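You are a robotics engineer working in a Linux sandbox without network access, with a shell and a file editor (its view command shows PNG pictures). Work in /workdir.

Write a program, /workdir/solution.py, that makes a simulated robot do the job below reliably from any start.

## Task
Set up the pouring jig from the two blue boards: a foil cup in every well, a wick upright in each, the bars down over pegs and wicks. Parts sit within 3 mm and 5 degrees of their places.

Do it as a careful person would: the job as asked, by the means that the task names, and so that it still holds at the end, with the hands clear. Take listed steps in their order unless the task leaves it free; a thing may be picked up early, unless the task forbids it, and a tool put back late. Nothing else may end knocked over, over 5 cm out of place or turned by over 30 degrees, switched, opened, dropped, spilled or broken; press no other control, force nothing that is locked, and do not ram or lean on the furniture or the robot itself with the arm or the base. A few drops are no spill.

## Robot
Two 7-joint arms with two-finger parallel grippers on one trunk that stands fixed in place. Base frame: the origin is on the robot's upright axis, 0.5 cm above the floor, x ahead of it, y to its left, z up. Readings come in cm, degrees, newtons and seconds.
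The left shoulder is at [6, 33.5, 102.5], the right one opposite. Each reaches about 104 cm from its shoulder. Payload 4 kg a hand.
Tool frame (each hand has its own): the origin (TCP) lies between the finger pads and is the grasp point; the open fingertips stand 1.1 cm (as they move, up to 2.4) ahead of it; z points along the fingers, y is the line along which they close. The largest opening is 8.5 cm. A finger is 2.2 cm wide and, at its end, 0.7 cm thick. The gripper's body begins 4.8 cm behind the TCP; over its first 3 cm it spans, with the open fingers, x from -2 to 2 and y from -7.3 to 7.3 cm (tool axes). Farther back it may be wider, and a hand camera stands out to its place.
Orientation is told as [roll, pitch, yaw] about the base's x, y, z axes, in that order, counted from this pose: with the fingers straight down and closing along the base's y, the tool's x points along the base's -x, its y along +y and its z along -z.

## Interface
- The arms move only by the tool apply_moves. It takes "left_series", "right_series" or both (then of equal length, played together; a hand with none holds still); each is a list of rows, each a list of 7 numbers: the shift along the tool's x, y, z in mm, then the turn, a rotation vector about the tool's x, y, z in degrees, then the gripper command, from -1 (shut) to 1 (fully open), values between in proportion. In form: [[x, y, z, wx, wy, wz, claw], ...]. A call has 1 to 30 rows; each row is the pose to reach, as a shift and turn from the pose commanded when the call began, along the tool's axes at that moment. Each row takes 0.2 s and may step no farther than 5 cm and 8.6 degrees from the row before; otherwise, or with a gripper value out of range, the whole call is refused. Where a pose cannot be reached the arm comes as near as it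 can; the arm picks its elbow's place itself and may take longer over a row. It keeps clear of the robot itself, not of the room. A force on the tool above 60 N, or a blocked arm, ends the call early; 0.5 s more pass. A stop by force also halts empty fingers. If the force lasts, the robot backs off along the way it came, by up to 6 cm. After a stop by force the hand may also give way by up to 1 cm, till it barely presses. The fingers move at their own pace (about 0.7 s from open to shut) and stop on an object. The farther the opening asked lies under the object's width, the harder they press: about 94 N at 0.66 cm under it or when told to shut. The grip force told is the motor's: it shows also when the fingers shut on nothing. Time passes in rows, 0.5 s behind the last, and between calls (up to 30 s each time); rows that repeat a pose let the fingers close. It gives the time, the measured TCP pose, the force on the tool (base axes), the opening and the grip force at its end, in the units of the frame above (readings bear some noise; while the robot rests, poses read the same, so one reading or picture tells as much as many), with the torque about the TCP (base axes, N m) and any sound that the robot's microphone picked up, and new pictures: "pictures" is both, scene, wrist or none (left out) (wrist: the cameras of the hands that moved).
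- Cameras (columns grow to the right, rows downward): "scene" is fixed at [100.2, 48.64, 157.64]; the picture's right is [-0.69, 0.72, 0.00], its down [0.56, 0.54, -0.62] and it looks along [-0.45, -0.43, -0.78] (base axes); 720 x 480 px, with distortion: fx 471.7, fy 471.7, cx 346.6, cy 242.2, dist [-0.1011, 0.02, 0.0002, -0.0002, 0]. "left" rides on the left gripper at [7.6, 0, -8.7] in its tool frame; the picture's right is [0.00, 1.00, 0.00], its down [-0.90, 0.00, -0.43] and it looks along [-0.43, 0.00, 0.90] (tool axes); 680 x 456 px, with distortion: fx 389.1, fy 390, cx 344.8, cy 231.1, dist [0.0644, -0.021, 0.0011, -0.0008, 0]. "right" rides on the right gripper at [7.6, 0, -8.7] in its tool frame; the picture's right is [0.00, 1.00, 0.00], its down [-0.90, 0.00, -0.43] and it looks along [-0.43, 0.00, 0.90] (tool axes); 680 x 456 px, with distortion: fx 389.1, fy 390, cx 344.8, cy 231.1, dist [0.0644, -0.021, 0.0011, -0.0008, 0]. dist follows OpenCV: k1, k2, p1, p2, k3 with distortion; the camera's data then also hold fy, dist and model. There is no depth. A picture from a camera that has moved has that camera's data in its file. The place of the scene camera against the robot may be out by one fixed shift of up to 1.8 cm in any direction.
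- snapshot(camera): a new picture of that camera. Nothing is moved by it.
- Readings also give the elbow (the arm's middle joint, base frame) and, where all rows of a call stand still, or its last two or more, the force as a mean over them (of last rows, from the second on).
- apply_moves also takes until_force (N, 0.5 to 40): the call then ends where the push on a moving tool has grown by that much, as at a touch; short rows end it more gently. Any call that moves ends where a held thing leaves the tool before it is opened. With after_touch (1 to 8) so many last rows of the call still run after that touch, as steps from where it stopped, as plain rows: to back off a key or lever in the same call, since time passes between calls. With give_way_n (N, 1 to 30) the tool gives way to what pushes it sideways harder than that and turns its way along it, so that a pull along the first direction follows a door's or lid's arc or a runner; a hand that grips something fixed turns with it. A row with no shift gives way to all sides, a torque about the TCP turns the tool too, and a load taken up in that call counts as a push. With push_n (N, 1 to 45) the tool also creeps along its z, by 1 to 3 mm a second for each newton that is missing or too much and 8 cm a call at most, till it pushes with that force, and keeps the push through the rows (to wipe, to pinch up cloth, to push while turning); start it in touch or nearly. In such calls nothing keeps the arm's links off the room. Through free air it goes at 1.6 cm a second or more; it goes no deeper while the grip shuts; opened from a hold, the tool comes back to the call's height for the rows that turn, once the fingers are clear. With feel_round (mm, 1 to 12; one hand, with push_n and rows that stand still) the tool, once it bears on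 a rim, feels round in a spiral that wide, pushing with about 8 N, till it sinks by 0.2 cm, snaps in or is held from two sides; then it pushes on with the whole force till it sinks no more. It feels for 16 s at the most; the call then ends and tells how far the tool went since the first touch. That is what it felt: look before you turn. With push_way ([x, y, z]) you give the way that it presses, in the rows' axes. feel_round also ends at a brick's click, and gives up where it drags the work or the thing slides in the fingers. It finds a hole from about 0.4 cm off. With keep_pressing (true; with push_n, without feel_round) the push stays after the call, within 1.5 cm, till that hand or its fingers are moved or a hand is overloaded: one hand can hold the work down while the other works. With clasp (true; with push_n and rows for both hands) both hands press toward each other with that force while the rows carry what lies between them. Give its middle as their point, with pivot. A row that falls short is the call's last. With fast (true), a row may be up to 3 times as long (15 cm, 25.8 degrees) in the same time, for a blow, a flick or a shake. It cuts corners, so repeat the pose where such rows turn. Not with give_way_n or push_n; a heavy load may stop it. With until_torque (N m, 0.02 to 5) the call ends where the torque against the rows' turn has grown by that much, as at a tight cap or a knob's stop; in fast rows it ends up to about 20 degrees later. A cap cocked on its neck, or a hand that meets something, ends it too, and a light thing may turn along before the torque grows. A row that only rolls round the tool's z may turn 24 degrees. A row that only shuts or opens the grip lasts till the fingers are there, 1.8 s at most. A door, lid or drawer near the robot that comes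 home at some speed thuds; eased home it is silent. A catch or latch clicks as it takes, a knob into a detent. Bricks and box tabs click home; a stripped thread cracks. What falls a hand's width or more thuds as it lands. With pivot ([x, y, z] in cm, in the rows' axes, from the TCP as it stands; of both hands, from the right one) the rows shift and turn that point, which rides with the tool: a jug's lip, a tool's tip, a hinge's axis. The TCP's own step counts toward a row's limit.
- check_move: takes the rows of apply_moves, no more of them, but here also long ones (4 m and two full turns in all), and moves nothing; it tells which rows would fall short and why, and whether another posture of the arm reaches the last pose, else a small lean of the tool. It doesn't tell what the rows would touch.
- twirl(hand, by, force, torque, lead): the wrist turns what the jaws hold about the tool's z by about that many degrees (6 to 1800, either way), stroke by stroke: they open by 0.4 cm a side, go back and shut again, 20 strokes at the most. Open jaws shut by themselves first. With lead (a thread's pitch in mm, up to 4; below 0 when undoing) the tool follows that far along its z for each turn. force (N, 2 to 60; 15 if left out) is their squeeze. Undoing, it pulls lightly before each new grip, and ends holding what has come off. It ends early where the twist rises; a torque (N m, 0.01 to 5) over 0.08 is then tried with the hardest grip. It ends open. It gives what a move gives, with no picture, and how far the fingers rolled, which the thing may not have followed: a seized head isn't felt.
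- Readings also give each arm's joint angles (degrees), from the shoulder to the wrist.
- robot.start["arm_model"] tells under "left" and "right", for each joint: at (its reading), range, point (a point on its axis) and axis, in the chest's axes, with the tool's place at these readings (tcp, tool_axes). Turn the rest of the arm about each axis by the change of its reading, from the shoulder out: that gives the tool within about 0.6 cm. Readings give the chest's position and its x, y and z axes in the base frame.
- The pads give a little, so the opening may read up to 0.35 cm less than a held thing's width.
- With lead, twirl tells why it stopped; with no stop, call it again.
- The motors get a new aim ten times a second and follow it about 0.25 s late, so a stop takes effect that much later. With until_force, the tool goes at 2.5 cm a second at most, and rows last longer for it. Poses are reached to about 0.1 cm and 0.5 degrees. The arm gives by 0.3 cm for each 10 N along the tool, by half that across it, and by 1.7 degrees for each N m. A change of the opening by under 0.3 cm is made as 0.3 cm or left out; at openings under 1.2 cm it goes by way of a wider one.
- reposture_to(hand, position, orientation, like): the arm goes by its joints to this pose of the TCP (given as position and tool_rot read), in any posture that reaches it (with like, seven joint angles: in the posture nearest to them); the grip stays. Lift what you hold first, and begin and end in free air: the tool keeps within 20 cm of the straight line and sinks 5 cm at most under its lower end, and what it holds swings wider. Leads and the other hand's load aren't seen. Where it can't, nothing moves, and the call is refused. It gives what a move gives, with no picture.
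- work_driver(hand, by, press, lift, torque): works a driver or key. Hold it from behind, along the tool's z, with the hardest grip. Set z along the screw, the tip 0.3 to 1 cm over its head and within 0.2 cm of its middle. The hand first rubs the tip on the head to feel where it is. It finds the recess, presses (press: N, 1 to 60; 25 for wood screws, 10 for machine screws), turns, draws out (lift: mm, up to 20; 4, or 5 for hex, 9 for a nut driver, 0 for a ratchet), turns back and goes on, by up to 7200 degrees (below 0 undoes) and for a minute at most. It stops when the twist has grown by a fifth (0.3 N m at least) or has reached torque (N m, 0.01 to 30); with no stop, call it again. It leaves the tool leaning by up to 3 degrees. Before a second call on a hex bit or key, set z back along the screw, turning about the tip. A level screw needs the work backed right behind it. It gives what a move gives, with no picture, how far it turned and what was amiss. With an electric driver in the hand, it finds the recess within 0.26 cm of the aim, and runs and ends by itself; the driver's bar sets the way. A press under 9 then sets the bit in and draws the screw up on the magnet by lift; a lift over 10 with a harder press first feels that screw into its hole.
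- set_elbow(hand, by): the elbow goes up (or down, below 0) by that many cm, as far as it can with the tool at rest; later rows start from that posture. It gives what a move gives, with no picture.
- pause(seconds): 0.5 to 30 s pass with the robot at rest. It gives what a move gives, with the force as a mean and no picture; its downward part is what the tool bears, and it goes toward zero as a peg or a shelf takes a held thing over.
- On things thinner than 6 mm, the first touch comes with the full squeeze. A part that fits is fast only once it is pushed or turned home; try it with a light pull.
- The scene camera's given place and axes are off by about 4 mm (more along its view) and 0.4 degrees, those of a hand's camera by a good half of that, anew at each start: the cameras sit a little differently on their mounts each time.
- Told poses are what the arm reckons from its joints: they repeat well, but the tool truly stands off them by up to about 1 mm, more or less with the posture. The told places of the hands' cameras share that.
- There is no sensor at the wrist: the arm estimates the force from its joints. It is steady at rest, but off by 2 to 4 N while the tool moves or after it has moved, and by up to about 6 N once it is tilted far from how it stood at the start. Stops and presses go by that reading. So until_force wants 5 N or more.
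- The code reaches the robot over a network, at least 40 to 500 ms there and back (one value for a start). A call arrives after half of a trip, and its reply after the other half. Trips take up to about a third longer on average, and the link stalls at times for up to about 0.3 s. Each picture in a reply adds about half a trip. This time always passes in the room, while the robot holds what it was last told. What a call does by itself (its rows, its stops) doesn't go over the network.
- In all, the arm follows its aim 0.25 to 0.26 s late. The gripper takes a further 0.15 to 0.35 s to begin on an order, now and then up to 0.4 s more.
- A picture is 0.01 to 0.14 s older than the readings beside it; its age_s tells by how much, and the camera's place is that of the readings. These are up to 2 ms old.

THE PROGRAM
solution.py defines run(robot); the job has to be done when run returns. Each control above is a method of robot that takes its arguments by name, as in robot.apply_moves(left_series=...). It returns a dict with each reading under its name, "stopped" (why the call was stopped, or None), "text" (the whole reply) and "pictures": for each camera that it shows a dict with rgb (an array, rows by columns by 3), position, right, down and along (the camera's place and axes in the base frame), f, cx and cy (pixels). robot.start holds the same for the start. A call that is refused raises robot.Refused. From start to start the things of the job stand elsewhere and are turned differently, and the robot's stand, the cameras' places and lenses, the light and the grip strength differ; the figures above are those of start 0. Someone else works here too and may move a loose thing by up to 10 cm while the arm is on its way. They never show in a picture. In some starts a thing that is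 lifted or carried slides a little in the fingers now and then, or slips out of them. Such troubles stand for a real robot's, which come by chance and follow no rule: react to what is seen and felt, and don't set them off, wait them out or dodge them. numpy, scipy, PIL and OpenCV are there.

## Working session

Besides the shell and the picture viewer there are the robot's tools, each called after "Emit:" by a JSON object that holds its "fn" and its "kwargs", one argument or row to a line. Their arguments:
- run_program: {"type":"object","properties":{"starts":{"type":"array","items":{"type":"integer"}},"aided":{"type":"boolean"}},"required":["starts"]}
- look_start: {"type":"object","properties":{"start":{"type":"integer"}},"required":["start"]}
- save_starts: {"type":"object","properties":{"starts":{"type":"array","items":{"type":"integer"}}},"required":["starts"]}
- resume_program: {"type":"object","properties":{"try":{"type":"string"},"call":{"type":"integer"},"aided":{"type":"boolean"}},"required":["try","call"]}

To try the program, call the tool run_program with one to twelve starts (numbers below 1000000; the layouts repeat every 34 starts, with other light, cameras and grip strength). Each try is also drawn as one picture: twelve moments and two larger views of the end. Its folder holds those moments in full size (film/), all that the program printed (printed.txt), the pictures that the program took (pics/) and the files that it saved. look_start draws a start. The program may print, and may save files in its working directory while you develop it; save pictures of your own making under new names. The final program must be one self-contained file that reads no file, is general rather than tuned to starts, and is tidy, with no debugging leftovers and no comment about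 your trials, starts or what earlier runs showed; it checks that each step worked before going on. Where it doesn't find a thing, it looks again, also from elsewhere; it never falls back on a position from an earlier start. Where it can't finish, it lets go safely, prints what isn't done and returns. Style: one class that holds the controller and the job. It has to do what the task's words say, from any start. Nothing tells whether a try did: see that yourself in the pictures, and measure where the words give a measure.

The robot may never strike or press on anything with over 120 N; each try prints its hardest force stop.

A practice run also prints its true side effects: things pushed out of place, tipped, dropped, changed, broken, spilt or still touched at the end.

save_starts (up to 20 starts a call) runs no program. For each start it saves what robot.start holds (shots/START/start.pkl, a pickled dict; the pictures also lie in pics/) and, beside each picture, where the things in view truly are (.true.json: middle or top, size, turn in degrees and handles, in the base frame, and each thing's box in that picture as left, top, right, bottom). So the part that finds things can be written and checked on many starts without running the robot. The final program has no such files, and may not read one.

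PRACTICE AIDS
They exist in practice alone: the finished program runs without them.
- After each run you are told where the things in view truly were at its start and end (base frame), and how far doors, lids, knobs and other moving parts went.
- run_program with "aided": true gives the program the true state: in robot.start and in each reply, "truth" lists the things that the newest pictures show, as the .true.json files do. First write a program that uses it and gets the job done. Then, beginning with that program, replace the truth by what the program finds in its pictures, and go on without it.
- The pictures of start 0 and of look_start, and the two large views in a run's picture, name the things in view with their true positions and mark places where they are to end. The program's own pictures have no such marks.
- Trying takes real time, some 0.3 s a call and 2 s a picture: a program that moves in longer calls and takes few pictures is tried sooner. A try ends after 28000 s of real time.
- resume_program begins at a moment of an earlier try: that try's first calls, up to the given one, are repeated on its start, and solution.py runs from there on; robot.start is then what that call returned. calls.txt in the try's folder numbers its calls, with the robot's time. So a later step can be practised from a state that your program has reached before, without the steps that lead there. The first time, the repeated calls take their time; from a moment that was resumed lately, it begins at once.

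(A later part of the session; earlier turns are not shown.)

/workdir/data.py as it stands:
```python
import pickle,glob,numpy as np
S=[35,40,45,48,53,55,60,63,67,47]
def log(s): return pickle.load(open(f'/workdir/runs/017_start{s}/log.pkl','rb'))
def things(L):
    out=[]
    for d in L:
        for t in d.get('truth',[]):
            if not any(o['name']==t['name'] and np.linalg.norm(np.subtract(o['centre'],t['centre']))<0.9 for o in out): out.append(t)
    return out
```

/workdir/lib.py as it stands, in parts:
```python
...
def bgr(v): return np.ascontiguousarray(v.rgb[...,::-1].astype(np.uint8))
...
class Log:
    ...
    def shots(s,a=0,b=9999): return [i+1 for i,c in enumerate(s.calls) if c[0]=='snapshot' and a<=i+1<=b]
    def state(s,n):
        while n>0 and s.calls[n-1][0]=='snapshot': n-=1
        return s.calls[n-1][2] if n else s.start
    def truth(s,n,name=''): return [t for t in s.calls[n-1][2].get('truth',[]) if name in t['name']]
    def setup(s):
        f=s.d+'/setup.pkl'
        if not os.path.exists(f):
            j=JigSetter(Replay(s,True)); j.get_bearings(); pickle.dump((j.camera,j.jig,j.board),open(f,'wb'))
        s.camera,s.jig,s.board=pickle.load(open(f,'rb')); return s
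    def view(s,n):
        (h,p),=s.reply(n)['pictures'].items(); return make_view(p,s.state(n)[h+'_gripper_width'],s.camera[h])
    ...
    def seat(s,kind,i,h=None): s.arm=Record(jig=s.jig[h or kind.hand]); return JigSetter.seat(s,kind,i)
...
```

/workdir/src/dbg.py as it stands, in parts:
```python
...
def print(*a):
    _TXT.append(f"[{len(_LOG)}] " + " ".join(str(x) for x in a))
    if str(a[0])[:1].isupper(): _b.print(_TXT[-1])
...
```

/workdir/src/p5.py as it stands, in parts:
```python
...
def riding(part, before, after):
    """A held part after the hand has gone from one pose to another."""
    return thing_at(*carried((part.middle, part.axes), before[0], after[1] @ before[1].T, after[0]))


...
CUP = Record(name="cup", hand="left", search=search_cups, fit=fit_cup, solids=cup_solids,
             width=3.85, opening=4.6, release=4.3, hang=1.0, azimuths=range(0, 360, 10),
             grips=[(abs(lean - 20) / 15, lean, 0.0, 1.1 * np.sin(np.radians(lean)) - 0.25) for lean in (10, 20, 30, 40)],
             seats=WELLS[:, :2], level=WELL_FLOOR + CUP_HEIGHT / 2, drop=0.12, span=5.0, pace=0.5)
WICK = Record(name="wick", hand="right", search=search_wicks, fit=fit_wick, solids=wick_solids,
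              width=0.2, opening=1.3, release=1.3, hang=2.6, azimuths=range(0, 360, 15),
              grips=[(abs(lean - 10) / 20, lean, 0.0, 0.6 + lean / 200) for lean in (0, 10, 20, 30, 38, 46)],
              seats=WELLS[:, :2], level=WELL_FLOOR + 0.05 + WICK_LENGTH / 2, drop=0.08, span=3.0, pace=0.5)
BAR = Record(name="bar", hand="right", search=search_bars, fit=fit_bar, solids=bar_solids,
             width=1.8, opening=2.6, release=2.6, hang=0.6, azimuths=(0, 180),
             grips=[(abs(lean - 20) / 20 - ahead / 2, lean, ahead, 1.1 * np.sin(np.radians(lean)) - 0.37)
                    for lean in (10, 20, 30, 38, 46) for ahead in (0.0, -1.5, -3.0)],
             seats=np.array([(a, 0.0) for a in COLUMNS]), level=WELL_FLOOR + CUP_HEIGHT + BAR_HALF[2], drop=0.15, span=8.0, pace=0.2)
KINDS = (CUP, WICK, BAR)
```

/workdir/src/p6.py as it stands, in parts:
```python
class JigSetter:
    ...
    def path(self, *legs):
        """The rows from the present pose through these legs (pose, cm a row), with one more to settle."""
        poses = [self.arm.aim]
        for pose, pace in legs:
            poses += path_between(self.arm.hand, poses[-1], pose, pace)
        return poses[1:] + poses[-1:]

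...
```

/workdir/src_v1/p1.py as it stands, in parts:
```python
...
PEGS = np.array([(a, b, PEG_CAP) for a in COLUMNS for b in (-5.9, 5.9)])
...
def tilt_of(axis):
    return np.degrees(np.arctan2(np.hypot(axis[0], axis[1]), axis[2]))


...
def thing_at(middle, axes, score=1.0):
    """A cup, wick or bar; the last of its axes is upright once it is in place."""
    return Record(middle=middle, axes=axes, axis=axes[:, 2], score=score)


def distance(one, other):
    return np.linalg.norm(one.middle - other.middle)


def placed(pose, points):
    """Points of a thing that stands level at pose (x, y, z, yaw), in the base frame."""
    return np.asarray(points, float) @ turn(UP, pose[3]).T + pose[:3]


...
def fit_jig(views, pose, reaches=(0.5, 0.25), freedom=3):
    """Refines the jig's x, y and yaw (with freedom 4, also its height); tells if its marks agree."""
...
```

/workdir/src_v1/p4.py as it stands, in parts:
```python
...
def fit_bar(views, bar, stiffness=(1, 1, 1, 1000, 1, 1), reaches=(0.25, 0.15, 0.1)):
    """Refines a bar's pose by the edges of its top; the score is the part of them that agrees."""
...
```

Emit:
{"fn": "run_program", "kwargs": {
  "starts": [69,82,101,94,89,87,78,72],
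  "aided": true
}}

```text
start 69: the program ran to its end; ended at 1116 s after 574 calls; force stops 0; side effects: none; picture: runs/019_start69/film.png
truly, at the start (base frame, cm): pouring jig middle [67.0, 17.8, 78.6], turned -84.0 degrees; pleated foil cup middle [50.8, 53.2, 77.2], turned 169.0 degrees; pleated foil cup middle [74.0, 34.9, 77.1], turned 114.0 degrees; pleated foil cup middle [55.0, 33.7, 77.5], turned 2.0 degrees; pleated foil cup middle [61.0, 54.3, 77.3], turned 170.0 degrees; pleated foil cup middle [57.5, 43.8, 77.5], turned -144.0 degrees; pleated foil cup middle [65.5, 35.0, 77.5], turned 111.0 degrees; pleated foil cup middle [80.0, 49.1, 76.7], turned 2.0 degrees; pleated foil cup middle [69.0, 55.1, 77.4], turned -106.0 degrees; long straight wick middle [63.5, 0.6, 78.4], turned 5.0 degrees; long straight wick middle [71.3, -25.3, 77.6], turned -109.0 degrees; long straight wick middle [60.3, -10.0, 78.4], turned -16.0 degrees; long straight wick middle [72.7, 4.7, 77.3], turned -174.0 degrees; long straight wick middle [67.6, -26.0, 77.6], turned 51.0 degrees; long straight wick middle [64.4, -26.3, 77.6], turned -120.0 degrees; long straight wick middle [74.7, -3.9, 78.4], turned 107.0 degrees
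truly, at the end (base frame, cm): pouring jig middle [67.0, 17.7, 78.6], turned -84.0 degrees; pleated foil cup middle [68.6, 26.6, 78.1], turned 41.0 degrees; pleated foil cup middle [63.4, 26.1, 78.1], turned 112.0 degrees; pleated foil cup middle [70.5, 9.4, 78.1], turned -83.0 degrees; pleated foil cup middle [64.7, 14.5, 78.1], turned 105.0 degrees; pleated foil cup middle [69.2, 20.9, 78.1], turned -118.0 degrees; pleated foil cup middle [65.4, 8.7, 78.1], turned 68.0 degrees; pleated foil cup middle [69.9, 15.1, 78.1], turned -40.0 degrees; pleated foil cup middle [64.1, 20.3, 78.1], turned -168.0 degrees; long straight wick middle [69.9, 15.1, 79.2], turned 10.0 degrees; long straight wick middle [68.6, 26.6, 79.2], turned -102.0 degrees; long straight wick middle [63.4, 26.1, 79.2], turned 136.0 degrees; wooden wick bar middle [66.0, 26.3, 79.3], turned 6.0 degrees; wooden wick bar middle [67.3, 14.8, 79.3], turned 6.0 degrees; wooden wick bar middle [66.7, 20.6, 79.3], turned 6.0 degrees; wooden wick bar middle [67.9, 9.0, 79.3], turned 6.0 degrees
[81] Looking again: a cup does not seem to sit right.
[166] Looking again: a cup does not seem to sit right.

start 82: the program ran to its end; ended at 1634 s after 835 calls; force stops 0; side effects: none; picture: runs/019_start82/film.png
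truly, at the start (base frame, cm): pouring jig middle [61.9, 1.0, 79.3], turned -93.0 degrees; pleated foil cup middle [50.2, 34.7, 77.7], turned 73.0 degrees; pleated foil cup middle [68.7, 37.6, 78.0], turned -11.0 degrees; pleated foil cup middle [52.4, 17.4, 78.0], turned 176.0 degrees; pleated foil cup middle [60.0, 38.4, 77.9], turned -150.0 degrees; pleated foil cup middle [56.6, 28.5, 78.1], turned 92.0 degrees; pleated foil cup middle [60.8, 20.7, 78.1], turned 22.0 degrees; pleated foil cup middle [67.9, 30.6, 78.1], turned 45.0 degrees; pleated foil cup middle [70.9, 23.3, 78.0], turned -58.0 degrees; long straight wick middle [66.5, -20.5, 79.1], turned -36.0 degrees; long straight wick middle [63.0, -44.8, 76.9], turned -159.0 degrees; long straight wick middle [54.6, -14.0, 78.3], turned 12.0 degrees; long straight wick middle [47.9, -24.9, 76.9], turned 110.0 degrees; long straight wick middle [59.1, -13.5, 76.9], turned 171.0 degrees; long straight wick middle [63.7, -24.1, 79.1], turned -8.0 degrees; long straight wick middle [63.4, -15.8, 79.1], turned 178.0 degrees
truly, at the end (base frame, cm): pouring jig middle [61.9, 1.0, 79.3], turned -93.0 degrees; pleated foil cup middle [59.1, -1.9, 78.7], turned -50.0 degrees; pleated foil cup middle [64.6, 3.8, 78.7], turned 159.0 degrees; pleated foil cup middle [59.4, 4.0, 78.7], turned -158.0 degrees; pleated foil cup middle [65.0, 9.5, 78.7], turned 149.0 degrees; pleated foil cup middle [58.9, -7.6, 78.7], turned 139.0 degrees; pleated foil cup middle [64.5, -2.0, 78.7], turned -41.0 degrees; pleated foil cup middle [64.2, -7.8, 78.7], turned 3.0 degrees; pleated foil cup middle [59.8, 9.7, 78.7], turned -68.0 degrees; long straight wick middle [64.1, -7.9, 79.9], turned 24.0 degrees; long straight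 wick middle [65.0, 9.5, 79.9], turned 83.0 degrees; long straight wick middle [64.4, -2.1, 79.9], turned -171.0 degrees; wooden wick bar middle [62.1, 3.8, 80.0], turned -3.0 degrees; wooden wick bar middle [61.8, -1.9, 80.0], turned -2.0 degrees; wooden wick bar middle [62.4, 9.7, 80.0], turned -3.0 degrees; wooden wick bar middle [61.5, -7.7, 80.0], turned -3.0 degrees
[140] Looking again: a cup does not seem to sit right.
[181] Looking again: a cup does not seem to sit right.
[224] Looking again: a cup does not seem to sit right.
[414] Looking again: the wick is not in the fingers.
[573] Looking again: the wick is not in the fingers.
[602] Looking again: no grasp reaches a wick.
[634] Looking again: the right hand did not get where it was sent.

start 101: the program ran to its end; ended at 2169 s after 1250 calls; force stops 0; side effects: none; picture: runs/019_start101/film.png
truly, at the start (base frame, cm): pouring jig middle [68.8, -2.8, 78.4], turned -91.0 degrees; pleated foil cup middle [61.4, 29.9, 77.2], turned -94.0 degrees; pleated foil cup middle [58.4, 23.6, 77.2], turned -140.0 degrees; pleated foil cup middle [60.4, 16.3, 77.2], turned -48.0 degrees; pleated foil cup middle [68.0, 29.4, 77.2], turned -25.0 degrees; pleated foil cup middle [67.5, 22.6, 77.2], turned -2.0 degrees; pleated foil cup middle [67.0, 15.8, 77.2], turned 21.0 degrees; pleated foil cup middle [78.2, 26.4, 77.0], turned 31.0 degrees; pleated foil cup middle [74.7, 16.6, 77.2], turned 79.0 degrees; long straight wick middle [56.8, -39.1, 77.4], turned -146.0 degrees; long straight wick middle [62.4, -22.1, 78.2], turned -16.0 degrees; long straight wick middle [58.7, -28.6, 78.2], turned -153.0 degrees; long straight wick middle [57.4, -46.6, 77.4], turned -114.0 degrees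; long straight wick middle [56.8, -22.7, 77.4], turned -118.0 degrees; long straight wick middle [66.0, -17.2, 76.0], turned 23.0 degrees; long straight wick middle [74.8, -17.3, 76.0], turned -154.0 degrees
truly, at the end (base frame, cm): pouring jig middle [68.8, -2.8, 78.4], turned -91.0 degrees; pleated foil cup middle [71.5, -0.1, 77.8], turned -166.0 degrees; pleated foil cup middle [66.2, 0.1, 77.8], turned -100.0 degrees; pleated foil cup middle [71.3, -5.9, 77.8], turned -100.0 degrees; pleated foil cup middle [66.0, -11.6, 77.8], turned -17.0 degrees; pleated foil cup middle [66.2, -5.7, 77.8], turned -36.0 degrees; pleated foil cup middle [71.2, -11.6, 77.8], turned -2.0 degrees; pleated foil cup middle [66.4, 5.9, 77.8], turned 20.0 degrees; pleated foil cup middle [71.7, 5.7, 77.8], turned 53.0 degrees; long straight wick middle [71.2, -11.7, 79.0], turned -69.0 degrees; long straight wick middle [66.0, -11.5, 79.0], turned 5.0 degrees; long straight wick middle [71.4, 0.0, 79.0], turned -125.0 degrees; long straight wick middle [66.1, 0.2, 79.0], turned -130.0 degrees; long straight wick middle [71.4, -5.9, 79.0], turned -103.0 degrees; long straight wick middle [66.1, -5.7, 79.0], turned -98.0 degrees; long straight wick middle [74.8, -17.3, 76.0], turned -154.0 degrees
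[144] Looking again: a cup has been moved.
[351] Looking again: a wick has been moved.
[431] Looking again: no grasp reaches a wick.
[482] Looking again: something is in the way beside a wick.
[550] Looking again: a wick has been moved.
[881] Looking again: a wick caught on something on its way down.
[1250] Not done: 1 of the 8 wicks are not in place.
[1250] Not done: 4 of the 4 bars are not in place.

start 94: the program ran to its end; ended at 1391 s after 772 calls; force stops 0; side effects: none; picture: runs/019_start94/film.png
truly, at the start (base frame, cm): pouring jig middle [69.4, 7.7, 78.4], turned -87.0 degrees; pleated foil cup middle [72.7, 44.8, 77.2], turned 2.0 degrees; pleated foil cup middle [59.0, 32.7, 77.3], turned 52.0 degrees; pleated foil cup middle [55.5, 22.3, 76.9], turned -167.0 degrees; pleated foil cup middle [75.3, 33.7, 77.3], turned 130.0 degrees; pleated foil cup middle [64.0, 44.7, 77.1], turned -16.0 degrees; pleated foil cup middle [66.2, 27.2, 77.3], turned 28.0 degrees; pleated foil cup middle [56.8, 40.2, 77.3], turned 166.0 degrees; pleated foil cup middle [76.6, 24.5, 77.1], turned -79.0 degrees; long straight wick middle [62.9, -9.7, 76.1], turned -10.0 degrees; long straight wick middle [61.6, -15.6, 78.2], turned 141.0 degrees; long straight wick middle [76.2, -16.8, 78.2], turned -163.0 degrees; long straight wick middle [69.2, -22.4, 78.2], turned 161.0 degrees; long straight wick middle [76.1, -12.4, 78.2], turned -66.0 degrees; long straight wick middle [69.9, -16.4, 78.2], turned -87.0 degrees; long straight wick middle [64.7, -9.3, 76.1], turned 166.0 degrees
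truly, at the end (base frame, cm): pouring jig middle [69.4, 7.7, 78.4], turned -87.0 degrees; pleated foil cup middle [66.6, 10.5, 77.9], turned -55.0 degrees; pleated foil cup middle [72.1, 5.0, 77.9], turned 77.0 degrees; pleated foil cup middle [71.5, 16.6, 77.9], turned 127.0 degrees; pleated foil cup middle [71.8, 10.8, 77.9], turned 115.0 degrees; pleated foil cup middle [67.0, 4.6, 77.9], turned -62.0 degrees; pleated foil cup middle [67.3, -1.1, 77.9], turned 52.0 degrees; pleated foil cup middle [72.4, -0.8, 77.9], turned 79.0 degrees; pleated foil cup middle [66.3, 16.3, 77.9], turned -85.0 degrees; long straight wick middle [67.0, 4.6, 79.0], turned -45.0 degrees; long straight wick middle [67.4, -1.1, 79.0], turned 105.0 degrees; wooden wick bar middle [68.9, 16.4, 79.1], turned 3.0 degrees; wooden wick bar middle [69.5, 4.8, 79.1], turned 3.0 degrees; wooden wick bar middle [69.2, 10.6, 79.1], turned 3.0 degrees; wooden wick bar middle [69.9, -1.0, 79.1], turned 3.0 degrees
[81] Looking again: the fingers found no cup.
[205] Looking again: a cup does not seem to sit right.
[464] Looking again: something is in the way beside a wick.
[616] Looking again: a bar caught on something on its way down.
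[696] Looking again: a bar caught on something on its way down.

start 89: the program ran to its end; ended at 1046 s after 618 calls; force stops 0; side effects: none; picture: runs/019_start89/film.png
truly, at the start (base frame, cm): pouring jig middle [64.1, 5.9, 78.2], turned 89.0 degrees; pleated foil cup middle [63.2, 42.0, 77.1], turned 147.0 degrees; pleated foil cup middle [57.2, 32.2, 76.9], turned -77.0 degrees; pleated foil cup middle [61.3, 26.2, 77.1], turned -39.0 degrees; pleated foil cup middle [69.2, 44.8, 76.8], turned 176.0 degrees; pleated foil cup middle [66.7, 35.4, 77.1], turned -29.0 degrees; pleated foil cup middle [73.5, 24.5, 77.1], turned -96.0 degrees; pleated foil cup middle [73.6, 37.5, 77.1], turned 53.0 degrees; pleated foil cup middle [74.2, 30.8, 77.1], turned 76.0 degrees; long straight wick middle [73.8, -13.2, 78.0], turned -135.0 degrees; long straight wick middle [74.9, -18.1, 78.0], turned 95.0 degrees; long straight wick middle [83.6, -15.5, 75.9], turned -87.0 degrees; long straight wick middle [67.2, -13.8, 78.0], turned -1.0 degrees; long straight wick middle [77.3, -10.0, 78.0], turned -99.0 degrees; long straight wick middle [77.9, -18.1, 78.0], turned 169.0 degrees; long straight wick middle [65.1, -18.2, 78.0], turned 171.0 degrees
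truly, at the end (base frame, cm): pouring jig middle [64.3, 5.9, 78.2], turned 88.0 degrees; pleated foil cup middle [67.0, 14.6, 77.7], turned 156.0 degrees; pleated foil cup middle [61.9, 14.6, 77.7], turned 23.0 degrees; pleated foil cup middle [61.5, 3.1, 77.7], turned -10.0 degrees; pleated foil cup middle [61.8, 8.8, 77.7], turned 113.0 degrees; pleated foil cup middle [66.8, 3.0, 77.7], turned -60.0 degrees; pleated foil cup middle [66.9, 8.7, 77.7], turned -118.0 degrees; pleated foil cup middle [66.5, -2.9, 77.7], turned 12.0 degrees; pleated foil cup middle [61.4, -2.8, 77.7], turned 64.0 degrees; long straight wick middle [66.6, -2.9, 78.8], turned 10.0 degrees; wooden wick bar middle [64.6, 14.6, 78.9], turned -1.0 degrees; wooden wick bar middle [64.4, 8.8, 78.9], turned -2.0 degrees; wooden wick bar middle [64.0, -2.8, 78.9], turned -2.0 degrees; wooden wick bar middle [64.2, 3.0, 78.9], turned -2.0 degrees; phone charger middle [74.1, 52.3, 78.4], turned 147.0 degrees
[102] Looking again: the fingers found no cup.
[524] Looking again: a bar caught on something on its way down.

start 87: the program ran to its end; ended at 1204 s after 640 calls; force stops 0; side effects: none; picture: runs/019_start87/film.png
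truly, at the start (base frame, cm): pouring jig middle [68.3, -14.5, 78.8], turned 164.0 degrees; pleated foil cup middle [66.5, 20.5, 77.6], turned -97.0 degrees; pleated foil cup middle [60.7, 10.6, 77.2], turned -130.0 degrees; pleated foil cup middle [61.9, 3.1, 77.3], turned 74.0 degrees; pleated foil cup middle [73.1, 19.7, 77.6], turned -28.0 degrees; pleated foil cup middle [80.0, 10.2, 77.6], turned 13.0 degrees; pleated foil cup middle [71.4, 6.2, 77.6], turned 18.0 degrees; pleated foil cup middle [78.2, 2.2, 77.6], turned -45.0 degrees; pleated foil cup middle [79.3, 16.9, 77.6], turned 152.0 degrees; long straight wick middle [64.0, -39.1, 78.6], turned -139.0 degrees; long straight wick middle [55.5, -47.6, 77.8], turned -164.0 degrees; long straight wick middle [68.3, -30.0, 78.6], turned 71.0 degrees; long straight wick middle [67.1, -39.0, 78.6], turned -76.0 degrees; long straight wick middle [78.2, -36.1, 76.4], turned -95.0 degrees; long straight wick middle [61.8, -31.8, 78.6], turned -50.0 degrees; long straight wick middle [72.1, -31.5, 78.6], turned -49.0 degrees
truly, at the end (base frame, cm): pouring jig middle [68.3, -14.6, 78.8], turned 164.0 degrees; pleated foil cup middle [59.2, -14.6, 78.2], turned -161.0 degrees; pleated foil cup middle [60.7, -9.7, 78.2], turned -87.0 degrees; pleated foil cup middle [77.4, -14.5, 78.2], turned -173.0 degrees; pleated foil cup middle [66.3, -11.2, 78.2], turned -104.0 degrees; pleated foil cup middle [70.4, -17.8, 78.2], turned -44.0 degrees; pleated foil cup middle [71.9, -12.8, 78.2], turned -78.0 degrees; pleated foil cup middle [64.8, -16.2, 78.2], turned -91.0 degrees; pleated foil cup middle [76.0, -19.5, 78.2], turned 144.0 degrees; long straight wick middle [71.9, -12.9, 79.4], turned 86.0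 degrees; long straight wick middle [77.5, -14.5, 79.4], turned -38.0 degrees; wooden wick bar middle [76.6, -17.1, 79.5], turned 74.0 degrees; wooden wick bar middle [65.5, -13.8, 79.5], turned 74.0 degrees; wooden wick bar middle [71.1, -15.4, 79.5], turned 74.0 degrees; wooden wick bar middle [60.0, -12.2, 79.5], turned 74.0 degrees
[82] Looking again: the jig has been moved.
[132] Looking again: the jig has been moved.

start 78: the program ran to its end; ended at 1251 s after 639 calls; force stops 0; side effects: none; picture: runs/019_start78/film.png
truly, at the start (base frame, cm): pouring jig middle [72.9, 15.9, 79.4], turned -89.0 degrees; pleated foil cup middle [61.3, 51.6, 78.3], turned -128.0 degrees; pleated foil cup middle [68.8, 33.7, 78.3], turned -116.0 degrees; pleated foil cup middle [61.3, 32.4, 78.0], turned 19.0 degrees; pleated foil cup middle [68.8, 52.5, 78.3], turned 72.0 degrees; pleated foil cup middle [71.1, 43.0, 78.3], turned 7.0 degrees; pleated foil cup middle [77.9, 33.8, 78.3], turned 130.0 degrees; pleated foil cup middle [77.3, 47.0, 78.3], turned 53.0 degrees; pleated foil cup middle [77.9, 40.2, 78.3], turned 76.0 degrees; long straight wick middle [70.2, -10.6, 79.2], turned -34.0 degrees; long straight wick middle [61.9, -11.8, 78.4], turned 14.0 degrees; long straight wick middle [61.7, -2.5, 78.4], turned -107.0 degrees; wooden wick bar middle [72.0, -14.1, 78.7], turned 1.0 degrees; wooden wick bar middle [72.0, -17.5, 78.7], turned 1.0 degrees; wooden wick bar middle [72.1, -20.9, 78.7], turned 1.0 degrees; wooden wick bar middle [72.1, -24.3, 78.7], turned 1.0 degrees
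truly, at the end (base frame, cm): pouring jig middle [72.9, 15.9, 79.4], turned -89.0 degrees; pleated foil cup middle [75.6, 12.9, 78.9], turned 163.0 degrees; pleated foil cup middle [75.4, 24.5, 78.9], turned -123.0 degrees; pleated foil cup middle [70.3, 24.4, 78.9], turned 116.0 degrees; pleated foil cup middle [70.5, 7.1, 78.9], turned 43.0 degrees; pleated foil cup middle [70.3, 18.6, 78.9], turned -23.0 degrees; pleated foil cup middle [70.4, 12.9, 78.9], turned 112.0 degrees; pleated foil cup middle [75.5, 18.7, 78.9], turned 36.0 degrees; pleated foil cup middle [75.6, 7.2, 78.9], turned 56.0 degrees; long straight wick middle [75.6, 7.2, 80.0], turned 38.0 degrees; long straight wick middle [75.5, 18.8, 80.0], turned 12.0 degrees; long straight wick middle [70.4, 7.2, 80.0], turned 101.0 degrees; long straight wick middle [70.3, 18.7, 80.0], turned -101.0 degrees; long straight wick middle [70.3, 12.8, 80.0], turned 54.0 degrees; long straight wick middle [70.2, 24.5, 80.0], turned 19.0 degrees; long straight wick middle [75.4, 24.6, 80.0], turned -117.0 degrees
[260] Looking again: a wick is not where it was seen.
[455] Looking again: a bar caught on something on its way down.

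start 72: the program ran to its end; ended at 1149 s after 609 calls; force stops 0; side effects: none; picture: runs/019_start72/film.png
truly, at the start (base frame, cm): pouring jig middle [66.3, 0.2, 78.6], turned -91.0 degrees; pleated foil cup middle [56.5, 33.0, 77.5], turned -91.0 degrees; pleated foil cup middle [56.3, 26.2, 77.5], turned -68.0 degrees; pleated foil cup middle [54.4, 17.1, 77.5], turned 28.0 degrees; pleated foil cup middle [63.1, 32.9, 77.5], turned -22.0 degrees; pleated foil cup middle [62.9, 26.1, 77.5], turned 1.0 degrees; pleated foil cup middle [62.8, 19.3, 77.5], turned 24.0 degrees; pleated foil cup middle [69.6, 29.3, 77.5], turned 47.0 degrees; pleated foil cup middle [70.3, 17.4, 77.5], turned -38.0 degrees; long straight wick middle [72.7, -17.5, 78.4], turned -156.0 degrees; long straight wick middle [70.2, -44.0, 77.6], turned 44.0 degrees; long straight wick middle [75.7, -26.1, 76.3], turned -104.0 degrees; long straight wick middle [67.6, -17.1, 78.4], turned 178.0 degrees; long straight wick middle [58.5, -25.9, 78.4], turned -65.0 degrees; long straight wick middle [56.0, -17.6, 78.4], turned 145.0 degrees; long straight wick middle [59.0, -15.2, 77.6], turned 119.0 degrees
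truly, at the end (base frame, cm): pouring jig middle [66.4, 0.1, 78.6], turned -91.0 degrees; pleated foil cup middle [69.1, 3.0, 78.1], turned -52.0 degrees; pleated foil cup middle [69.2, 8.8, 78.1], turned -29.0 degrees; pleated foil cup middle [63.9, 8.9, 78.1], turned 77.0 degrees; pleated foil cup middle [63.7, -8.5, 78.1], turned 6.0 degrees; pleated foil cup middle [68.8, -8.6, 78.1], turned -61.0 degrees; pleated foil cup middle [63.7, -2.8, 78.1], turned -17.0 degrees; pleated foil cup middle [69.0, -2.8, 78.1], turned 16.0 degrees; pleated foil cup middle [63.9, 3.0, 78.1], turned -49.0 degrees; long straight wick middle [64.0, 8.8, 79.2], turned -169.0 degrees; long straight wick middle [63.8, -2.8, 79.2], turned 158.0 degrees; long straight wick middle [63.9, 3.0, 79.2], turned 136.0 degrees; long straight wick middle [68.9, -2.8, 79.2], turned -178.0 degrees; wooden wick bar middle [66.4, -2.8, 79.3], turned -1.0 degrees; wooden wick bar middle [66.6, 8.8, 79.3], turned -1.0 degrees; wooden wick bar middle [66.5, 3.0, 79.3], turned -1.0 degrees
[193] Looking again: a cup does not seem to sit right.
[234] Looking again: a cup does not seem to sit right.
[398] Looking again: the wick is not in the fingers.
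[428] Looking again: a wick is not where it was seen.
```

```bash
cd /workdir && cat >> lib.py <<'E'
import re,ast
def notes(L,pat=''):
    return [(int(m[1]),m[2]) for m in (re.match(r'\[(\d+)\] (.*)',l) for l in open(L.d+'/notes.txt')) if m and re.match(pat,m[2])]
KIND={k.name:k for k in KINDS}
def helds(L):
    for n,t in notes(L,'held '):
        m=re.match(r'held (\w+) (\[.*?\]) (\[\[.*\]\])',t); yield n,KIND[m[1]],thing_at(np.array(ast.literal_eval(m[2])),np.array(ast.literal_eval(m[3])))
def runs(p): return [os.path.basename(d) for d in sorted(glob.glob(f'/workdir/runs/{p}*'))]
def trace(L,a,b):
    N=notes(L)
    for n in range(a,b+1):
        name,k,d=L.calls[n-1]
        if name=='snapshot': print(n,'pic')
        else:
            h='left' if 'left_series' in k else 'right'; r=k.get(h+'_series',[[0]*7])
            print(n,h[0],len(r),round((r[-1][6]+1)*4.25,2),np.array(d[h+'_position']),np.round(d[h+'_tool_rot']),'F',np.round(d[h+'_wrist_force']),'w',d[h+'_gripper_width'],d[h+'_grip_force'],(d['stopped'] or '')[:60])
        for m,t in N:
            if m==n and not t.startswith('stop'): print('    ',t[:150])
E
cat > t10.py <<'E'
from lib import *
import sys
for d in runs(sys.argv[1]):
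    L=Log(d); o=[]; c=0
    for n,kind,p in helds(L):
        T=L.truth(n,{'cup':'foil cup','wick':'straight wick','bar':'wick bar'}[kind.name])
        t=min(T,key=lambda t:np.linalg.norm(t['centre']-p.middle),default=None)
        if t is None or np.linalg.norm(t['centre']-p.middle)>2.5: c+=1; continue
        e=t['centre']-p.middle
        if np.abs(e).max()>0.16 or abs(t['tilt']-tilt_of(p.axis))>2.5: o.append(f"{n} {kind.name} {e} tilt {t['tilt']} w{L.state(n)[kind.hand+'_gripper_width']}")
    print(d,'unlisted',c,*o,sep='\n   ' if o else ' ')
E
python3 t10.py 019
```

```text
019_start101
   unlisted
   5
   340 wick [ 0.02 -0.07  0.21] tilt 0 w0.24
   539 wick [-0.19 -0.16  0.23] tilt 5 w0.21
   659 wick [-0.04  0.   -0.25] tilt 0 w8.52
   678 wick [-0.01  0.03 -0.23] tilt 0 w8.52
   697 wick [-0.15  0.01 -0.27] tilt 1 w8.52
019_start69
   unlisted
   5
   142 cup [-0.17  0.05  0.08] tilt 1 w3.75
   240 cup [-0.02  0.07  0.2 ] tilt 1 w3.84
   359 wick [ 0.24 -0.15  0.04] tilt 0 w0.21
   410 wick [ 0.17 -0.09  0.06] tilt 0 w0.23
   461 wick [0.   0.01 0.03] tilt 3 w0.23
019_start72 unlisted 5
019_start78 unlisted 5
019_start82
   unlisted
   5
   135 cup [ 0.41 -0.04  0.09] tilt 3 w3.72
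   176 cup [ 0.18 -0.05  0.61] tilt 18 w3.84
   219 cup [ 0.54 -0.24  0.29] tilt 26 w3.8
   346 cup [ 0.29 -0.12  0.12] tilt 4 w3.68
019_start87
   unlisted
   4
   191 cup [-0.05  0.16  0.06] tilt 2 w3.81
   246 cup [-0.07  0.01  0.18] tilt 0 w3.75
   267 cup [-0.07  0.06  0.2 ] tilt 1 w3.75
   478 wick [-0.09 -0.09  0.08] tilt 5 w0.19
019_start89 unlisted 6
019_start94
   unlisted
   8
   262 cup [ 0.2  -0.1  -0.01] tilt 1 w3.74
   296 cup [ 0.17 -0.16  0.09] tilt 1 w3.85
```

```bash
cd /workdir && cat > t11.py <<'E'
from lib import *
import sys
L=Log(sys.argv[1]).setup()
a=[int(x) for x in sys.argv[2:]]
for i in range(0,len(a),2): trace(L,a[i],a[i+1]); print()
E
python3 t11.py 019_start82 125 140 168 181 210 224 | grep -v "held\|survey"
```

```text
125 l 16 4.6 [68.09 38.26 80.17] [  21.    6. -146.] F [0. 0. 2.] w 4.6 0.0 
126 l 1 3.84 [68.08 38.27 80.16] [  21.    6. -146.] F [ 0. -0.  2.] w 3.8 0.1 
127 l 1 4.19 [68.08 38.27 80.16] [  21.    6. -146.] F [0. 0. 2.] w 4.2 0.1 
128 l 1 3.79 [68.08 38.27 80.16] [  21.    6. -146.] F [0. 0. 2.] w 3.8 0.0 
129 l 1 4.14 [68.08 38.27 80.16] [  21.    6. -146.] F [ 0. -0.  2.] w 4.12 0.1 
130 l 1 3.74 [68.08 38.27 80.16] [  21.    6. -146.] F [ 0. -0.  2.] w 3.76 0.1 
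131 l 1 4.09 [68.08 38.27 80.16] [  21.    6. -146.] F [ 0. -0.  2.] w 4.16 0.0 
132 l 1 3.69 [68.08 38.28 80.17] [  21.    6. -146.] F [0. 0. 2.] w 3.72 0.7 
133 l 7 3.69 [68.08 38.27 86.86] [  21.    6. -146.] F [1. 1. 2.] w 3.72 1.3 
134 l 13 3.69 [63.88  4.04 86.55] [  0.  20. 158.] F [0. 1. 1.] w 3.72 1.0 
135 pic
136 l 17 3.69 [64.03  4.04 81.13] [  0.  20. 158.] F [1. 0. 3.] w 3.68 1.3 
137 l 1 4.3 [64.03  4.04 81.11] [  0.  20. 157.] F [0. 0. 2.] w 4.32 0.0 
138 l 5 4.3 [64.05  4.09 85.6 ] [  0.  20. 157.] F [ 1. -0.  2.] w 4.32 0.1 
139 l 1 8.5 [63.98  4.06 85.54] [  0.  20. 157.] F [2. 0. 2.] w 8.52 0.1 
140 pic
     sits cup 3 1 [ 0.23 -0.07  0.33] 11.5 0.8
     Looking again: a cup does not seem to sit right.

168 pic
169 l 19 8.5 [65.05  3.89 85.33] [ 1. -3. 40.] F [ 1.  1. -0.] w 8.52 0.0 
170 pic
     approach cup [65.23  4.04 78.62] 0.85 [-0.13 -0.33  0.37] 0.8 3
171 l 1 4.6 [65.05  3.9  85.44] [ 1. -3. 40.] F [1. 2. 0.] w 4.64 0.1 
172 l 13 4.6 [65.15  3.88 80.98] [ 1. -3. 40.] F [0. 1. 0.] w 4.64 0.0 
173 l 1 3.84 [65.07  3.87 80.99] [ 1. -3. 40.] F [1. 1. 0.] w 3.88 1.0 
174 l 6 3.84 [65.1   3.89 86.45] [ 1. -3. 40.] F [-0.  1.  0.] w 3.84 0.1 
175 l 19 3.84 [63.9   4.06 86.62] [  0.  20. 157.] F [1. 1. 2.] w 3.84 0.8 
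176 pic
177 l 17 3.84 [63.97  4.05 81.11] [  0.  20. 157.] F [ 0. -0.  1.] w 3.84 0.5 
178 l 1 4.3 [63.97  4.05 81.12] [  0.  20. 157.] F [-0. -0.  2.] w 4.36 0.1 
179 l 5 4.3 [63.93  4.08 85.6 ] [  0.  20. 157.] F [1. 1. 1.] w 4.36 0.0 
180 l 1 8.5 [63.92  4.09 85.56] [  0.  20. 157.] F [1. 1. 1.] w 8.48 0.0 
181 pic
     sits cup 3 1 [ 0.26 -0.    0.39] 10.5 0.8
     Looking again: a cup does not seem to sit right.

210 l 20 8.5 [65.06  3.86 85.53] [ 3. -6. 40.] F [0. 0. 0.] w 8.48 0.1 
211 pic
     approach cup [65.23  4.19 78.59] 0.87 [-0.14 -0.36  0.28] 0.8 7
212 l 1 4.6 [65.06  3.88 85.52] [ 3. -6. 40.] F [0. 1. 1.] w 4.6 0.1 
213 l 14 4.6 [65.09  3.86 80.94] [ 3. -6. 40.] F [-0.  1.  1.] w 4.6 0.0 
214 l 1 3.84 [65.11  3.85 81.  ] [ 3. -6. 40.] F [1. 1. 2.] w 3.92 0.1 
215 l 1 4.19 [65.09  3.87 80.96] [ 3. -6. 40.] F [0. 2. 3.] w 4.2 0.0 
216 l 1 3.79 [65.08  3.85 81.  ] [ 3. -6. 40.] F [-0.  1.  2.] w 3.8 0.5 
217 l 6 3.79 [65.12  3.89 86.55] [ 3. -6. 40.] F [1. 0. 1.] w 3.8 0.9 
218 l 19 3.79 [63.85  4.04 86.65] [  0.  20. 157.] F [1. 0. 2.] w 3.8 0.3 
219 pic
220 l 17 3.79 [64.    4.09 81.1 ] [  0.  20. 157.] F [1. 0. 1.] w 3.8 0.0 
221 l 1 4.3 [64.01  4.08 81.13] [  0.  20. 157.] F [1. 0. 1.] w 4.32 0.1 
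222 l 5 4.3 [64.    4.04 85.6 ] [  0.  20. 157.] F [1. 0. 2.] w 4.32 0.0 
223 l 1 8.5 [63.99  4.04 85.61] [  0.  20. 157.] F [ 1. -0.  2.] w 8.52 0.0 
224 pic
     sits cup 3 1 [ 0.46 -0.15  0.33] 13.3 0.8
     Looking again: a cup does not seem to sit right.
```

```bash
cd /workdir && python3 t11.py 019_start94 608 620 690 697 | grep -v "held\|survey"; python3 t11.py 019_start89 518 525 | grep -v "held\|survey"; python3 t11.py 019_start78 449 456 | grep -v "held\|survey"
```

```text
608 r 5 8.5 [ 69.63 -28.57  84.83] [   0.   20. -176.] F [-1. -0.  1.] w 8.53 0.0 
609 pic
     approach bar [ 70.41 -28.57  77.67] 0.91 [-0.03 -0.   -0.11] 0.8 20
610 r 1 2.6 [ 69.61 -28.59  84.83] [   0.   20. -176.] F [-1. -0.  1.] w 2.59 0.0 
611 r 14 2.6 [ 69.58 -28.6   79.94] [   0.   20. -176.] F [1. 3. 2.] w 2.59 0.1 
612 r 1 1.2 [ 69.58 -28.6   79.97] [   0.   20. -176.] F [0. 3. 2.] w 1.8 53.0 
613 r 6 1.2 [ 69.58 -28.63  85.41] [   0.   20. -176.] F [-0.  3. -0.] w 1.8 53.4 
614 r 16 1.2 [68.08 16.35 85.31] [   0.   20. -176.] F [-2.  2.  2.] w 1.8 52.6 
615 pic
616 r 21 1.2 [68.07 16.33 83.54] [   0.   20. -176.] F [-1.  2.  2.] w 1.8 53.0 stopped in row 15 (right hand): the force on the tool change
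     Looking again: a bar caught on something on its way down.
617 r 3 1.2 [68.14 16.37 85.41] [   0.   20. -176.] F [-0. -0.  1.] w 1.8 52.8 
618 r 16 1.2 [ 69.43 -28.6   85.29] [  -0.   20. -176.] F [-1.  3.  1.] w 1.8 53.4 
619 r 21 1.2 [ 69.47 -28.55  81.56] [  -0.   20. -176.] F [-1.  1.  2.] w 1.8 53.4 
620 r 9 1.2 [ 69.42 -28.61  80.04] [  -0.   20. -176.] F [-0.  1.  1.] w 1.8 52.9 

690 r 1 2.6 [ 70.17 -35.39  84.74] [   0.   20. -176.] F [-1.  2.  1.] w 2.56 0.0 
691 r 14 2.6 [ 70.13 -35.38  79.92] [   0.   20. -176.] F [1. 2. 2.] w 2.59 0.1 
692 r 1 1.2 [ 70.12 -35.36  79.9 ] [   0.   20. -176.] F [1. 2. 2.] w 1.8 53.5 
693 r 6 1.2 [ 70.17 -35.32  85.34] [   0.   20. -176.] F [-0.  0. -0.] w 1.8 52.8 
694 r 15 1.2 [68.77  4.84 85.29] [  -0.   20. -177.] F [-1.  2.  2.] w 1.8 54.4 
695 pic
696 r 21 1.2 [68.81  4.77 83.47] [  -0.   20. -177.] F [-0.  2.  1.] w 1.8 54.2 stopped in row 16 (right hand): the force on the tool change
     Looking again: a bar caught on something on its way down.
697 r 3 1.2 [68.74  4.77 85.39] [  -0.   20. -177.] F [-0.  1. -0.] w 1.8 54.4 

518 r 1 2.6 [ 71.87 -29.07  84.61] [   0.   20. -178.] F [-1.  0. -1.] w 2.6 0.1 
519 r 14 2.6 [ 71.82 -29.09  79.72] [   0.   20. -178.] F [-1. -0. -1.] w 2.6 0.0 
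520 r 1 1.2 [ 71.83 -29.1   79.74] [   0.   20. -178.] F [-1.  0. -1.] w 1.79 29.2 
521 r 6 1.2 [ 71.87 -29.12  85.14] [   0.   20. -178.] F [ 1.  2. -2.] w 1.79 30.0 
522 r 14 1.2 [63.44  8.88 85.1 ] [  0.  20. 179.] F [-3. -1. -0.] w 1.79 29.7 
523 pic
524 r 21 1.2 [63.44  8.84 83.54] [  0.  20. 178.] F [-4. -2.  0.] w 1.79 29.6 stopped in row 14 (right hand): the force on the tool change
     Looking again: a bar caught on something on its way down.
525 r 3 1.2 [63.55  8.82 85.25] [  0.  20. 178.] F [-2. -1. -3.] w 1.79 29.6 

449 r 1 2.6 [ 69.32 -20.82  85.71] [   0.   30. -179.] F [-0.  2.  1.] w 2.56 0.1 
450 r 14 2.6 [ 69.27 -20.82  80.99] [   0.   30. -179.] F [-2.  1.  1.] w 2.56 0.0 
451 r 1 1.2 [ 69.31 -20.9   80.98] [   0.   30. -179.] F [-2. -0.  2.] w 1.8 20.8 
452 r 6 1.2 [ 69.31 -20.89  86.34] [   0.   30. -179.] F [-1.  1. -1.] w 1.8 21.3 
453 r 15 1.2 [70.14 18.74 86.23] [   0.   30. -179.] F [-2.  1. -0.] w 1.8 20.9 
454 pic
455 r 21 1.2 [70.14 18.73 84.54] [   0.   30. -179.] F [-1.  3. -0.] w 1.8 21.4 stopped in row 15 (right hand): the force on the tool change
     Looking again: a bar caught on something on its way down.
456 r 3 1.2 [70.16 18.7  86.32] [   0.   30. -179.] F [-1.  1.  0.] w 1.8 20.9 
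```

```bash
cd /workdir && cat >> lib.py <<'E'
def pose_at(L,n,h):
    s=L.state(n); return np.array(s[h+'_position'],float), Rotation.from_euler("xyz", s[h+"_tool_rot"], degrees=True).as_matrix()@np.diag([-1.,1,-1])
def hand_at(L,n): return list(L.calls[n-1][2]['pictures'])[0]
E
cat > t12.py <<'E'
from lib import *
import sys
for d in runs('019'):
    L=Log(d).setup()
    for n,kind,p in helds(L):
        if kind is not BAR: continue
        v=L.view(n); q=fit_bar([v],p); jig,ok=fit_jig([v],L.jig['right'])
        low=riding(q,pose_at(L,n,'right'),pose_at(L,n+1,'right'))
        pegs=placed(jig,PEGS); o=[]
        for x in (-5.9,5.9):
            h=low.middle+x*low.axes[:,0]; g=pegs[np.linalg.norm(pegs-h,axis=1).argmin()]; o.append((h-g)[:2])
        print(d[9:],n,(q.middle-p.middle),Rotation.from_matrix(p.axes.T@q.axes).as_rotvec(degrees=True),round(q.score,2),'jig',(jig-L.jig['right'])[[0,1,3]],'miss',*o,'CAUGHT' if L.state(n+1)['stopped'] else '')
E
python3 t12.py
```

```text
69 500 [0.   0.05 0.09] [-0.    1.14  0.88] 0.52 jig [ 0.04  0.   -0.01] miss [ 0.03 -0.1 ] [0.01 0.08] 
69 518 [ 0.04 -0.03  0.  ] [-0.01  1.31  0.57] 0.66 jig [ 0.05 -0.05  0.01] miss [ 0.06 -0.06] [0.05 0.02] 
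69 536 [-0.04 -0.09 -0.04] [-0.    0.08  0.2 ] 0.77 jig [ 0.02 -0.05  0.02] miss [-0.03 -0.1 ] [-0.04 -0.03] 
69 554 [-0.06 -0.02 -0.09] [-0.01  0.56  0.17] 0.71 jig [-0.02 -0.01 -0.23] miss [-0.05 -0.09] [-0.05 -0.08] 
72 538 [ 0.02 -0.05  0.01] [0.   0.71 0.58] 0.65 jig [-0.14  0.06 -0.1 ] miss [ 0.09 -0.12] [ 0.09 -0.01] 
72 556 [0.04 0.02 0.11] [ 0.    1.65 -0.29] 0.59 jig [-0.11  0.05 -0.21] miss [0.07 0.04] [ 0.07 -0.05] 
72 574 [ 0.03 -0.01  0.03] [0.01 0.72 0.19] 0.64 jig [-0.07  0.01 -0.26] miss [ 0.06 -0.05] [ 0.06 -0.01] 
72 592 [ 0.09 -0.04  0.19] [ 0.    2.37 -0.02] 0.7 jig [-0.05  0.01 -0.15] miss [ 0.12 -0.05] [ 0.11 -0.08] 
78 454 [ 0.   -0.03  0.09] [-0.    0.72 -0.24] 0.62 jig [ 0.01 -0.01  0.15] miss [0.05 0.01] [ 0.05 -0.05] CAUGHT
78 496 [0.02 0.   0.11] [-0.01  0.87  0.26] 0.65 jig [0.02 0.01 0.15] miss [0.08 0.02] [0.07 0.03] 
78 514 [-0.01 -0.05  0.08] [0.   1.04 0.04] 0.75 jig [-0.02 -0.02 -0.03] miss [ 0.04 -0.09] [ 0.04 -0.05] 
78 532 [-0.01 -0.04  0.17] [ 0.   -0.46  0.03] 0.72 jig [-0.01  0.08 -0.22] miss [ 0.05 -0.07] [ 0.05 -0.11] 
78 621 [ 0.01 -0.05 -0.04] [-0.   -0.48  0.04] 0.71 jig [ 0.   -0.02  0.05] miss [ 0.1  -0.02] [ 0.1  -0.03] 
82 764 [-0.01 -0.03 -0.01] [0.01 0.03 0.02] 0.64 jig [ 0.15 -0.05  0.29] miss [-0.08 -0.06] [-0.08 -0.05] 
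82 782 [-0.01 -0.06  0.01] [ 0.   -0.78 -0.06] 0.72 jig [ 0.03 -0.02  0.  ] miss [-0.   -0.13] [-0.   -0.12] 
82 800 [-0.12  0.01 -0.04] [0.01 0.27 0.02] 0.67 jig [ 0.09 -0.02  0.29] miss [-0.16 -0.01] [-0.16  0.04] 
82 818 [-0.07  0.01  0.04] [-0.    0.78  0.05] 0.76 jig [ 0.01 -0.02  0.02] miss [-0.07  0.02] [-0.07 -0.  ] 
87 569 [-0.08 -0.03 -0.34] [ 0.   -2.62 -0.02] 0.65 jig [ 0.01  0.07 -0.09] miss [-0.03 -0.07] [-0.08 -0.04] 
87 587 [-0.04 -0.   -0.12] [ 0.   -0.8   0.26] 0.64 jig [ 0.01  0.04 -0.04] miss [ 0.   -0.06] [-0.   -0.06] 
87 605 [0.07 0.19 0.11] [-0.04  7.93  0.53] 0.54 jig [ 0.01  0.03 -0.16] miss [0.21 0.18] [0.05 0.1 ] 
87 623 [-0.03 -0.03 -0.1 ] [0.   0.63 0.13] 0.62 jig [ 0.02  0.02 -0.08] miss [ 0.   -0.06] [ 0.01 -0.07] 
89 505 [ 0.04 -0.05 -0.03] [0.   0.57 0.41] 0.71 jig [-0.18  0.02  0.39] miss [ 0.15 -0.07] [ 0.15 -0.02] 
89 523 [ 0.06 -0.06 -0.2 ] [0.02 2.28 0.1 ] 0.61 jig [-0.08  0.02  0.13] miss [ 0.09 -0.04] [ 0.08 -0.05] CAUGHT
89 565 [-0.09 -0.01 -0.11] [ 0.01 -0.12 -0.  ] 0.74 jig [-0.    0.   -0.06] miss [0.04 0.03] [0.04 0.01] 
89 583 [-0.13 -0.03 -0.08] [ 0.01  0.05 -0.  ] 0.71 jig [-0.01 -0.   -0.05] miss [-0.03 -0.02] [-0.03 -0.02] 
89 601 [-0.08 -0.04 -0.1 ] [-0.    0.44  0.1 ] 0.7 jig [-0.03 -0.01 -0.04] miss [ 0.05 -0.06] [ 0.05 -0.  ] 
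94 615 [-0.04  0.02  0.02] [ 0.01 -0.27 -0.07] 0.63 jig [0.01 0.06 0.04] miss [ 0.02 -0.03] [ 0.02 -0.02] CAUGHT
94 659 [-0.06  0.    0.07] [ 0.   -0.6  -0.12] 0.7 jig [0.01 0.04 0.09] miss [-0.01  0.03] [-0.01 -0.01] 
94 677 [-0.05  0.01  0.1 ] [ 0.01 -0.   -0.18] 0.66 jig [0.04 0.03 0.04] miss [0.   0.05] [0.01 0.01] 
94 695 [-0.06 -0.01  0.11] [ 0.01 -0.55 -0.04] 0.68 jig [0.01 0.01 0.07] miss [0.05 0.04] [0.05 0.02] CAUGHT
94 737 [0.01 0.01 0.02] [ 0.01  0.71 -0.26] 0.57 jig [0.02 0.01 0.11] miss [-0.06  0.03] [-0.06 -0.05] 
94 755 [-0.02  0.01  0.02] [-0.   -0.48 -0.2 ] 0.74 jig [-0.01 -0.    0.06] miss [-0.04 -0.02] [-0.04  0.  ] 
```

```bash
cd /workdir && cat > t13.py <<'E'
from lib import *
import sys
for d,n in (('019_start78',454),('019_start89',523),('019_start94',615),('019_start94',695)):
    L=Log(d).setup(); p=[p for m,k,p in helds(L) if m==n][0]; i=int(np.argmin([distance(p,L.seat(BAR,i)) for i in range(4)]))
    print(d,n,i)
    for w in (2*i,2*i+1):
        N=notes(L,f'sits wick {w} [2-9]'); print('  ',[t[12:] for m,t in N if m<n][-1],'|',[t[12:] for m,t in N if m>n][0])
    for m in (n,n+1,n+2):
        print('  ',m,[(t['name'][-4:],t['centre'],t['tilt']) for t in L.truth(m,'wick') if np.linalg.norm((t['centre']-p.middle)[:2])<3.5])
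    print('   seats',L.seat(WICK,2*i).middle,L.seat(WICK,2*i+1).middle)
z=[]
for d in runs('019'):
    L=Log(d).setup(); n=L.shots()[-1]; T=L.truth(n); 
    z.append([np.mean([t['centre'][2] for t in T if k in t['name']] or [np.nan])-L.jig['right'][2] for k in ('jig','foil cup','straight wick','bar')])
print(np.array(z))
L=Log('019_start94').setup()
cv2.imwrite('v.png',np.vstack([np.hstack([bgr(L.view(n)) for n in (615,695)]),np.hstack([bgr(L.view(n)) for n in [m for m,k,p in helds(L) if k is WICK][:1]+[m for m,k,p in helds(L) if k is CUP][3:4]])]))
E
python3 t13.py
```

```text
019_start78 454 1
   5 [ 0.05 -0.01  0.  ] 0.0 0.46 | 5 [0.02 0.02 0.  ] 0.0 0.52
   5 [0.04 0.05 0.  ] 0.0 0.61 | 5 [0.05 0.05 0.  ] 0.0 0.61
   454 [('wick', [75.5, 18.8, 80.0], 0), ('wick', [70.3, 18.7, 80.0], 0)]
   455 [('wick', [75.5, 18.8, 80.0], 0), ('wick', [70.3, 18.7, 80.0], 0)]
   456 [('wick', [75.5, 18.8, 80.0], 0), ('wick', [70.3, 18.7, 80.0], 0)]
   seats [70.2  18.72 79.86] [75.4  18.8  79.86]
019_start89 523 1
   5 [0.08 0.01 0.  ] 0.0 0.54 | 5 [0.05 0.04 0.  ] 0.0 0.6
   5 [0.08 0.04 0.  ] 0.0 0.59 | 5 [0.06 0.05 0.  ] 0.0 0.59
   523 [('wick', [66.9, 8.8, 78.8], 0), ('wick', [61.7, 8.9, 78.8], 0)]
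   524 [('wick', [67.0, 8.8, 78.8], 0), ('wick', [61.8, 8.9, 78.8], 0)]
   525 [('wick', [67.0, 8.8, 78.8], 0), ('wick', [61.8, 8.9, 78.8], 0)]
   seats [61.71  8.86 78.72] [66.91  8.71 78.72]
019_start94 615 0
   5 [-0.03  0.05  0.  ] 0.0 0.65 | 5 [-0.01  0.01  0.  ] 0.0 0.59
   5 [-0.01  0.14  0.  ] 0.0 0.61 | 5 [-0.    0.13  0.  ] 0.0 0.63
   615 [('wick', [66.3, 16.2, 79.0], 0), ('wick', [71.4, 16.6, 79.0], 0)]
   616 [('wick', [66.3, 16.2, 79.0], 0), ('wick', [71.4, 16.6, 79.0], 0)]
   617 [('wick', [66.3, 16.2, 79.0], 0), ('wick', [71.4, 16.6, 79.0], 0)]
   seats [66.24 16.2  78.92] [71.43 16.51 78.92]
019_start94 695 2
   5 [ 0.09 -0.02  0.  ] 0.0 0.58 | 5 [0.08 0.   0.  ] 0.0 0.69
   5 [-0.01  0.05  0.  ] 0.0 0.51 | 5 [0.01 0.04 0.  ] 0.0 0.54
   695 [('wick', [67.1, 4.6, 79.0], 0), ('wick', [72.1, 5.0, 79.0], 0)]
   696 [('wick', [67.1, 4.6, 79.0], 0), ('wick', [72.1, 5.0, 79.0], 0)]
   697 [('wick', [67.1, 4.6, 79.0], 0), ('wick', [72.1, 5.0, 79.0], 0)]
   seats [66.91  4.62 78.92] [72.1   4.93 78.92]
[[2.85 2.25 3.02  nan]
 [2.72 2.22 3.32  nan]
 [2.78 2.28 3.38  nan]
 [2.74 2.24 3.34  nan]
 [2.68 2.08 3.28  nan]
 [2.8  2.2  3.4   nan]
 [2.68 2.18 3.28  nan]
 [2.68 2.18 3.28  nan]]
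```

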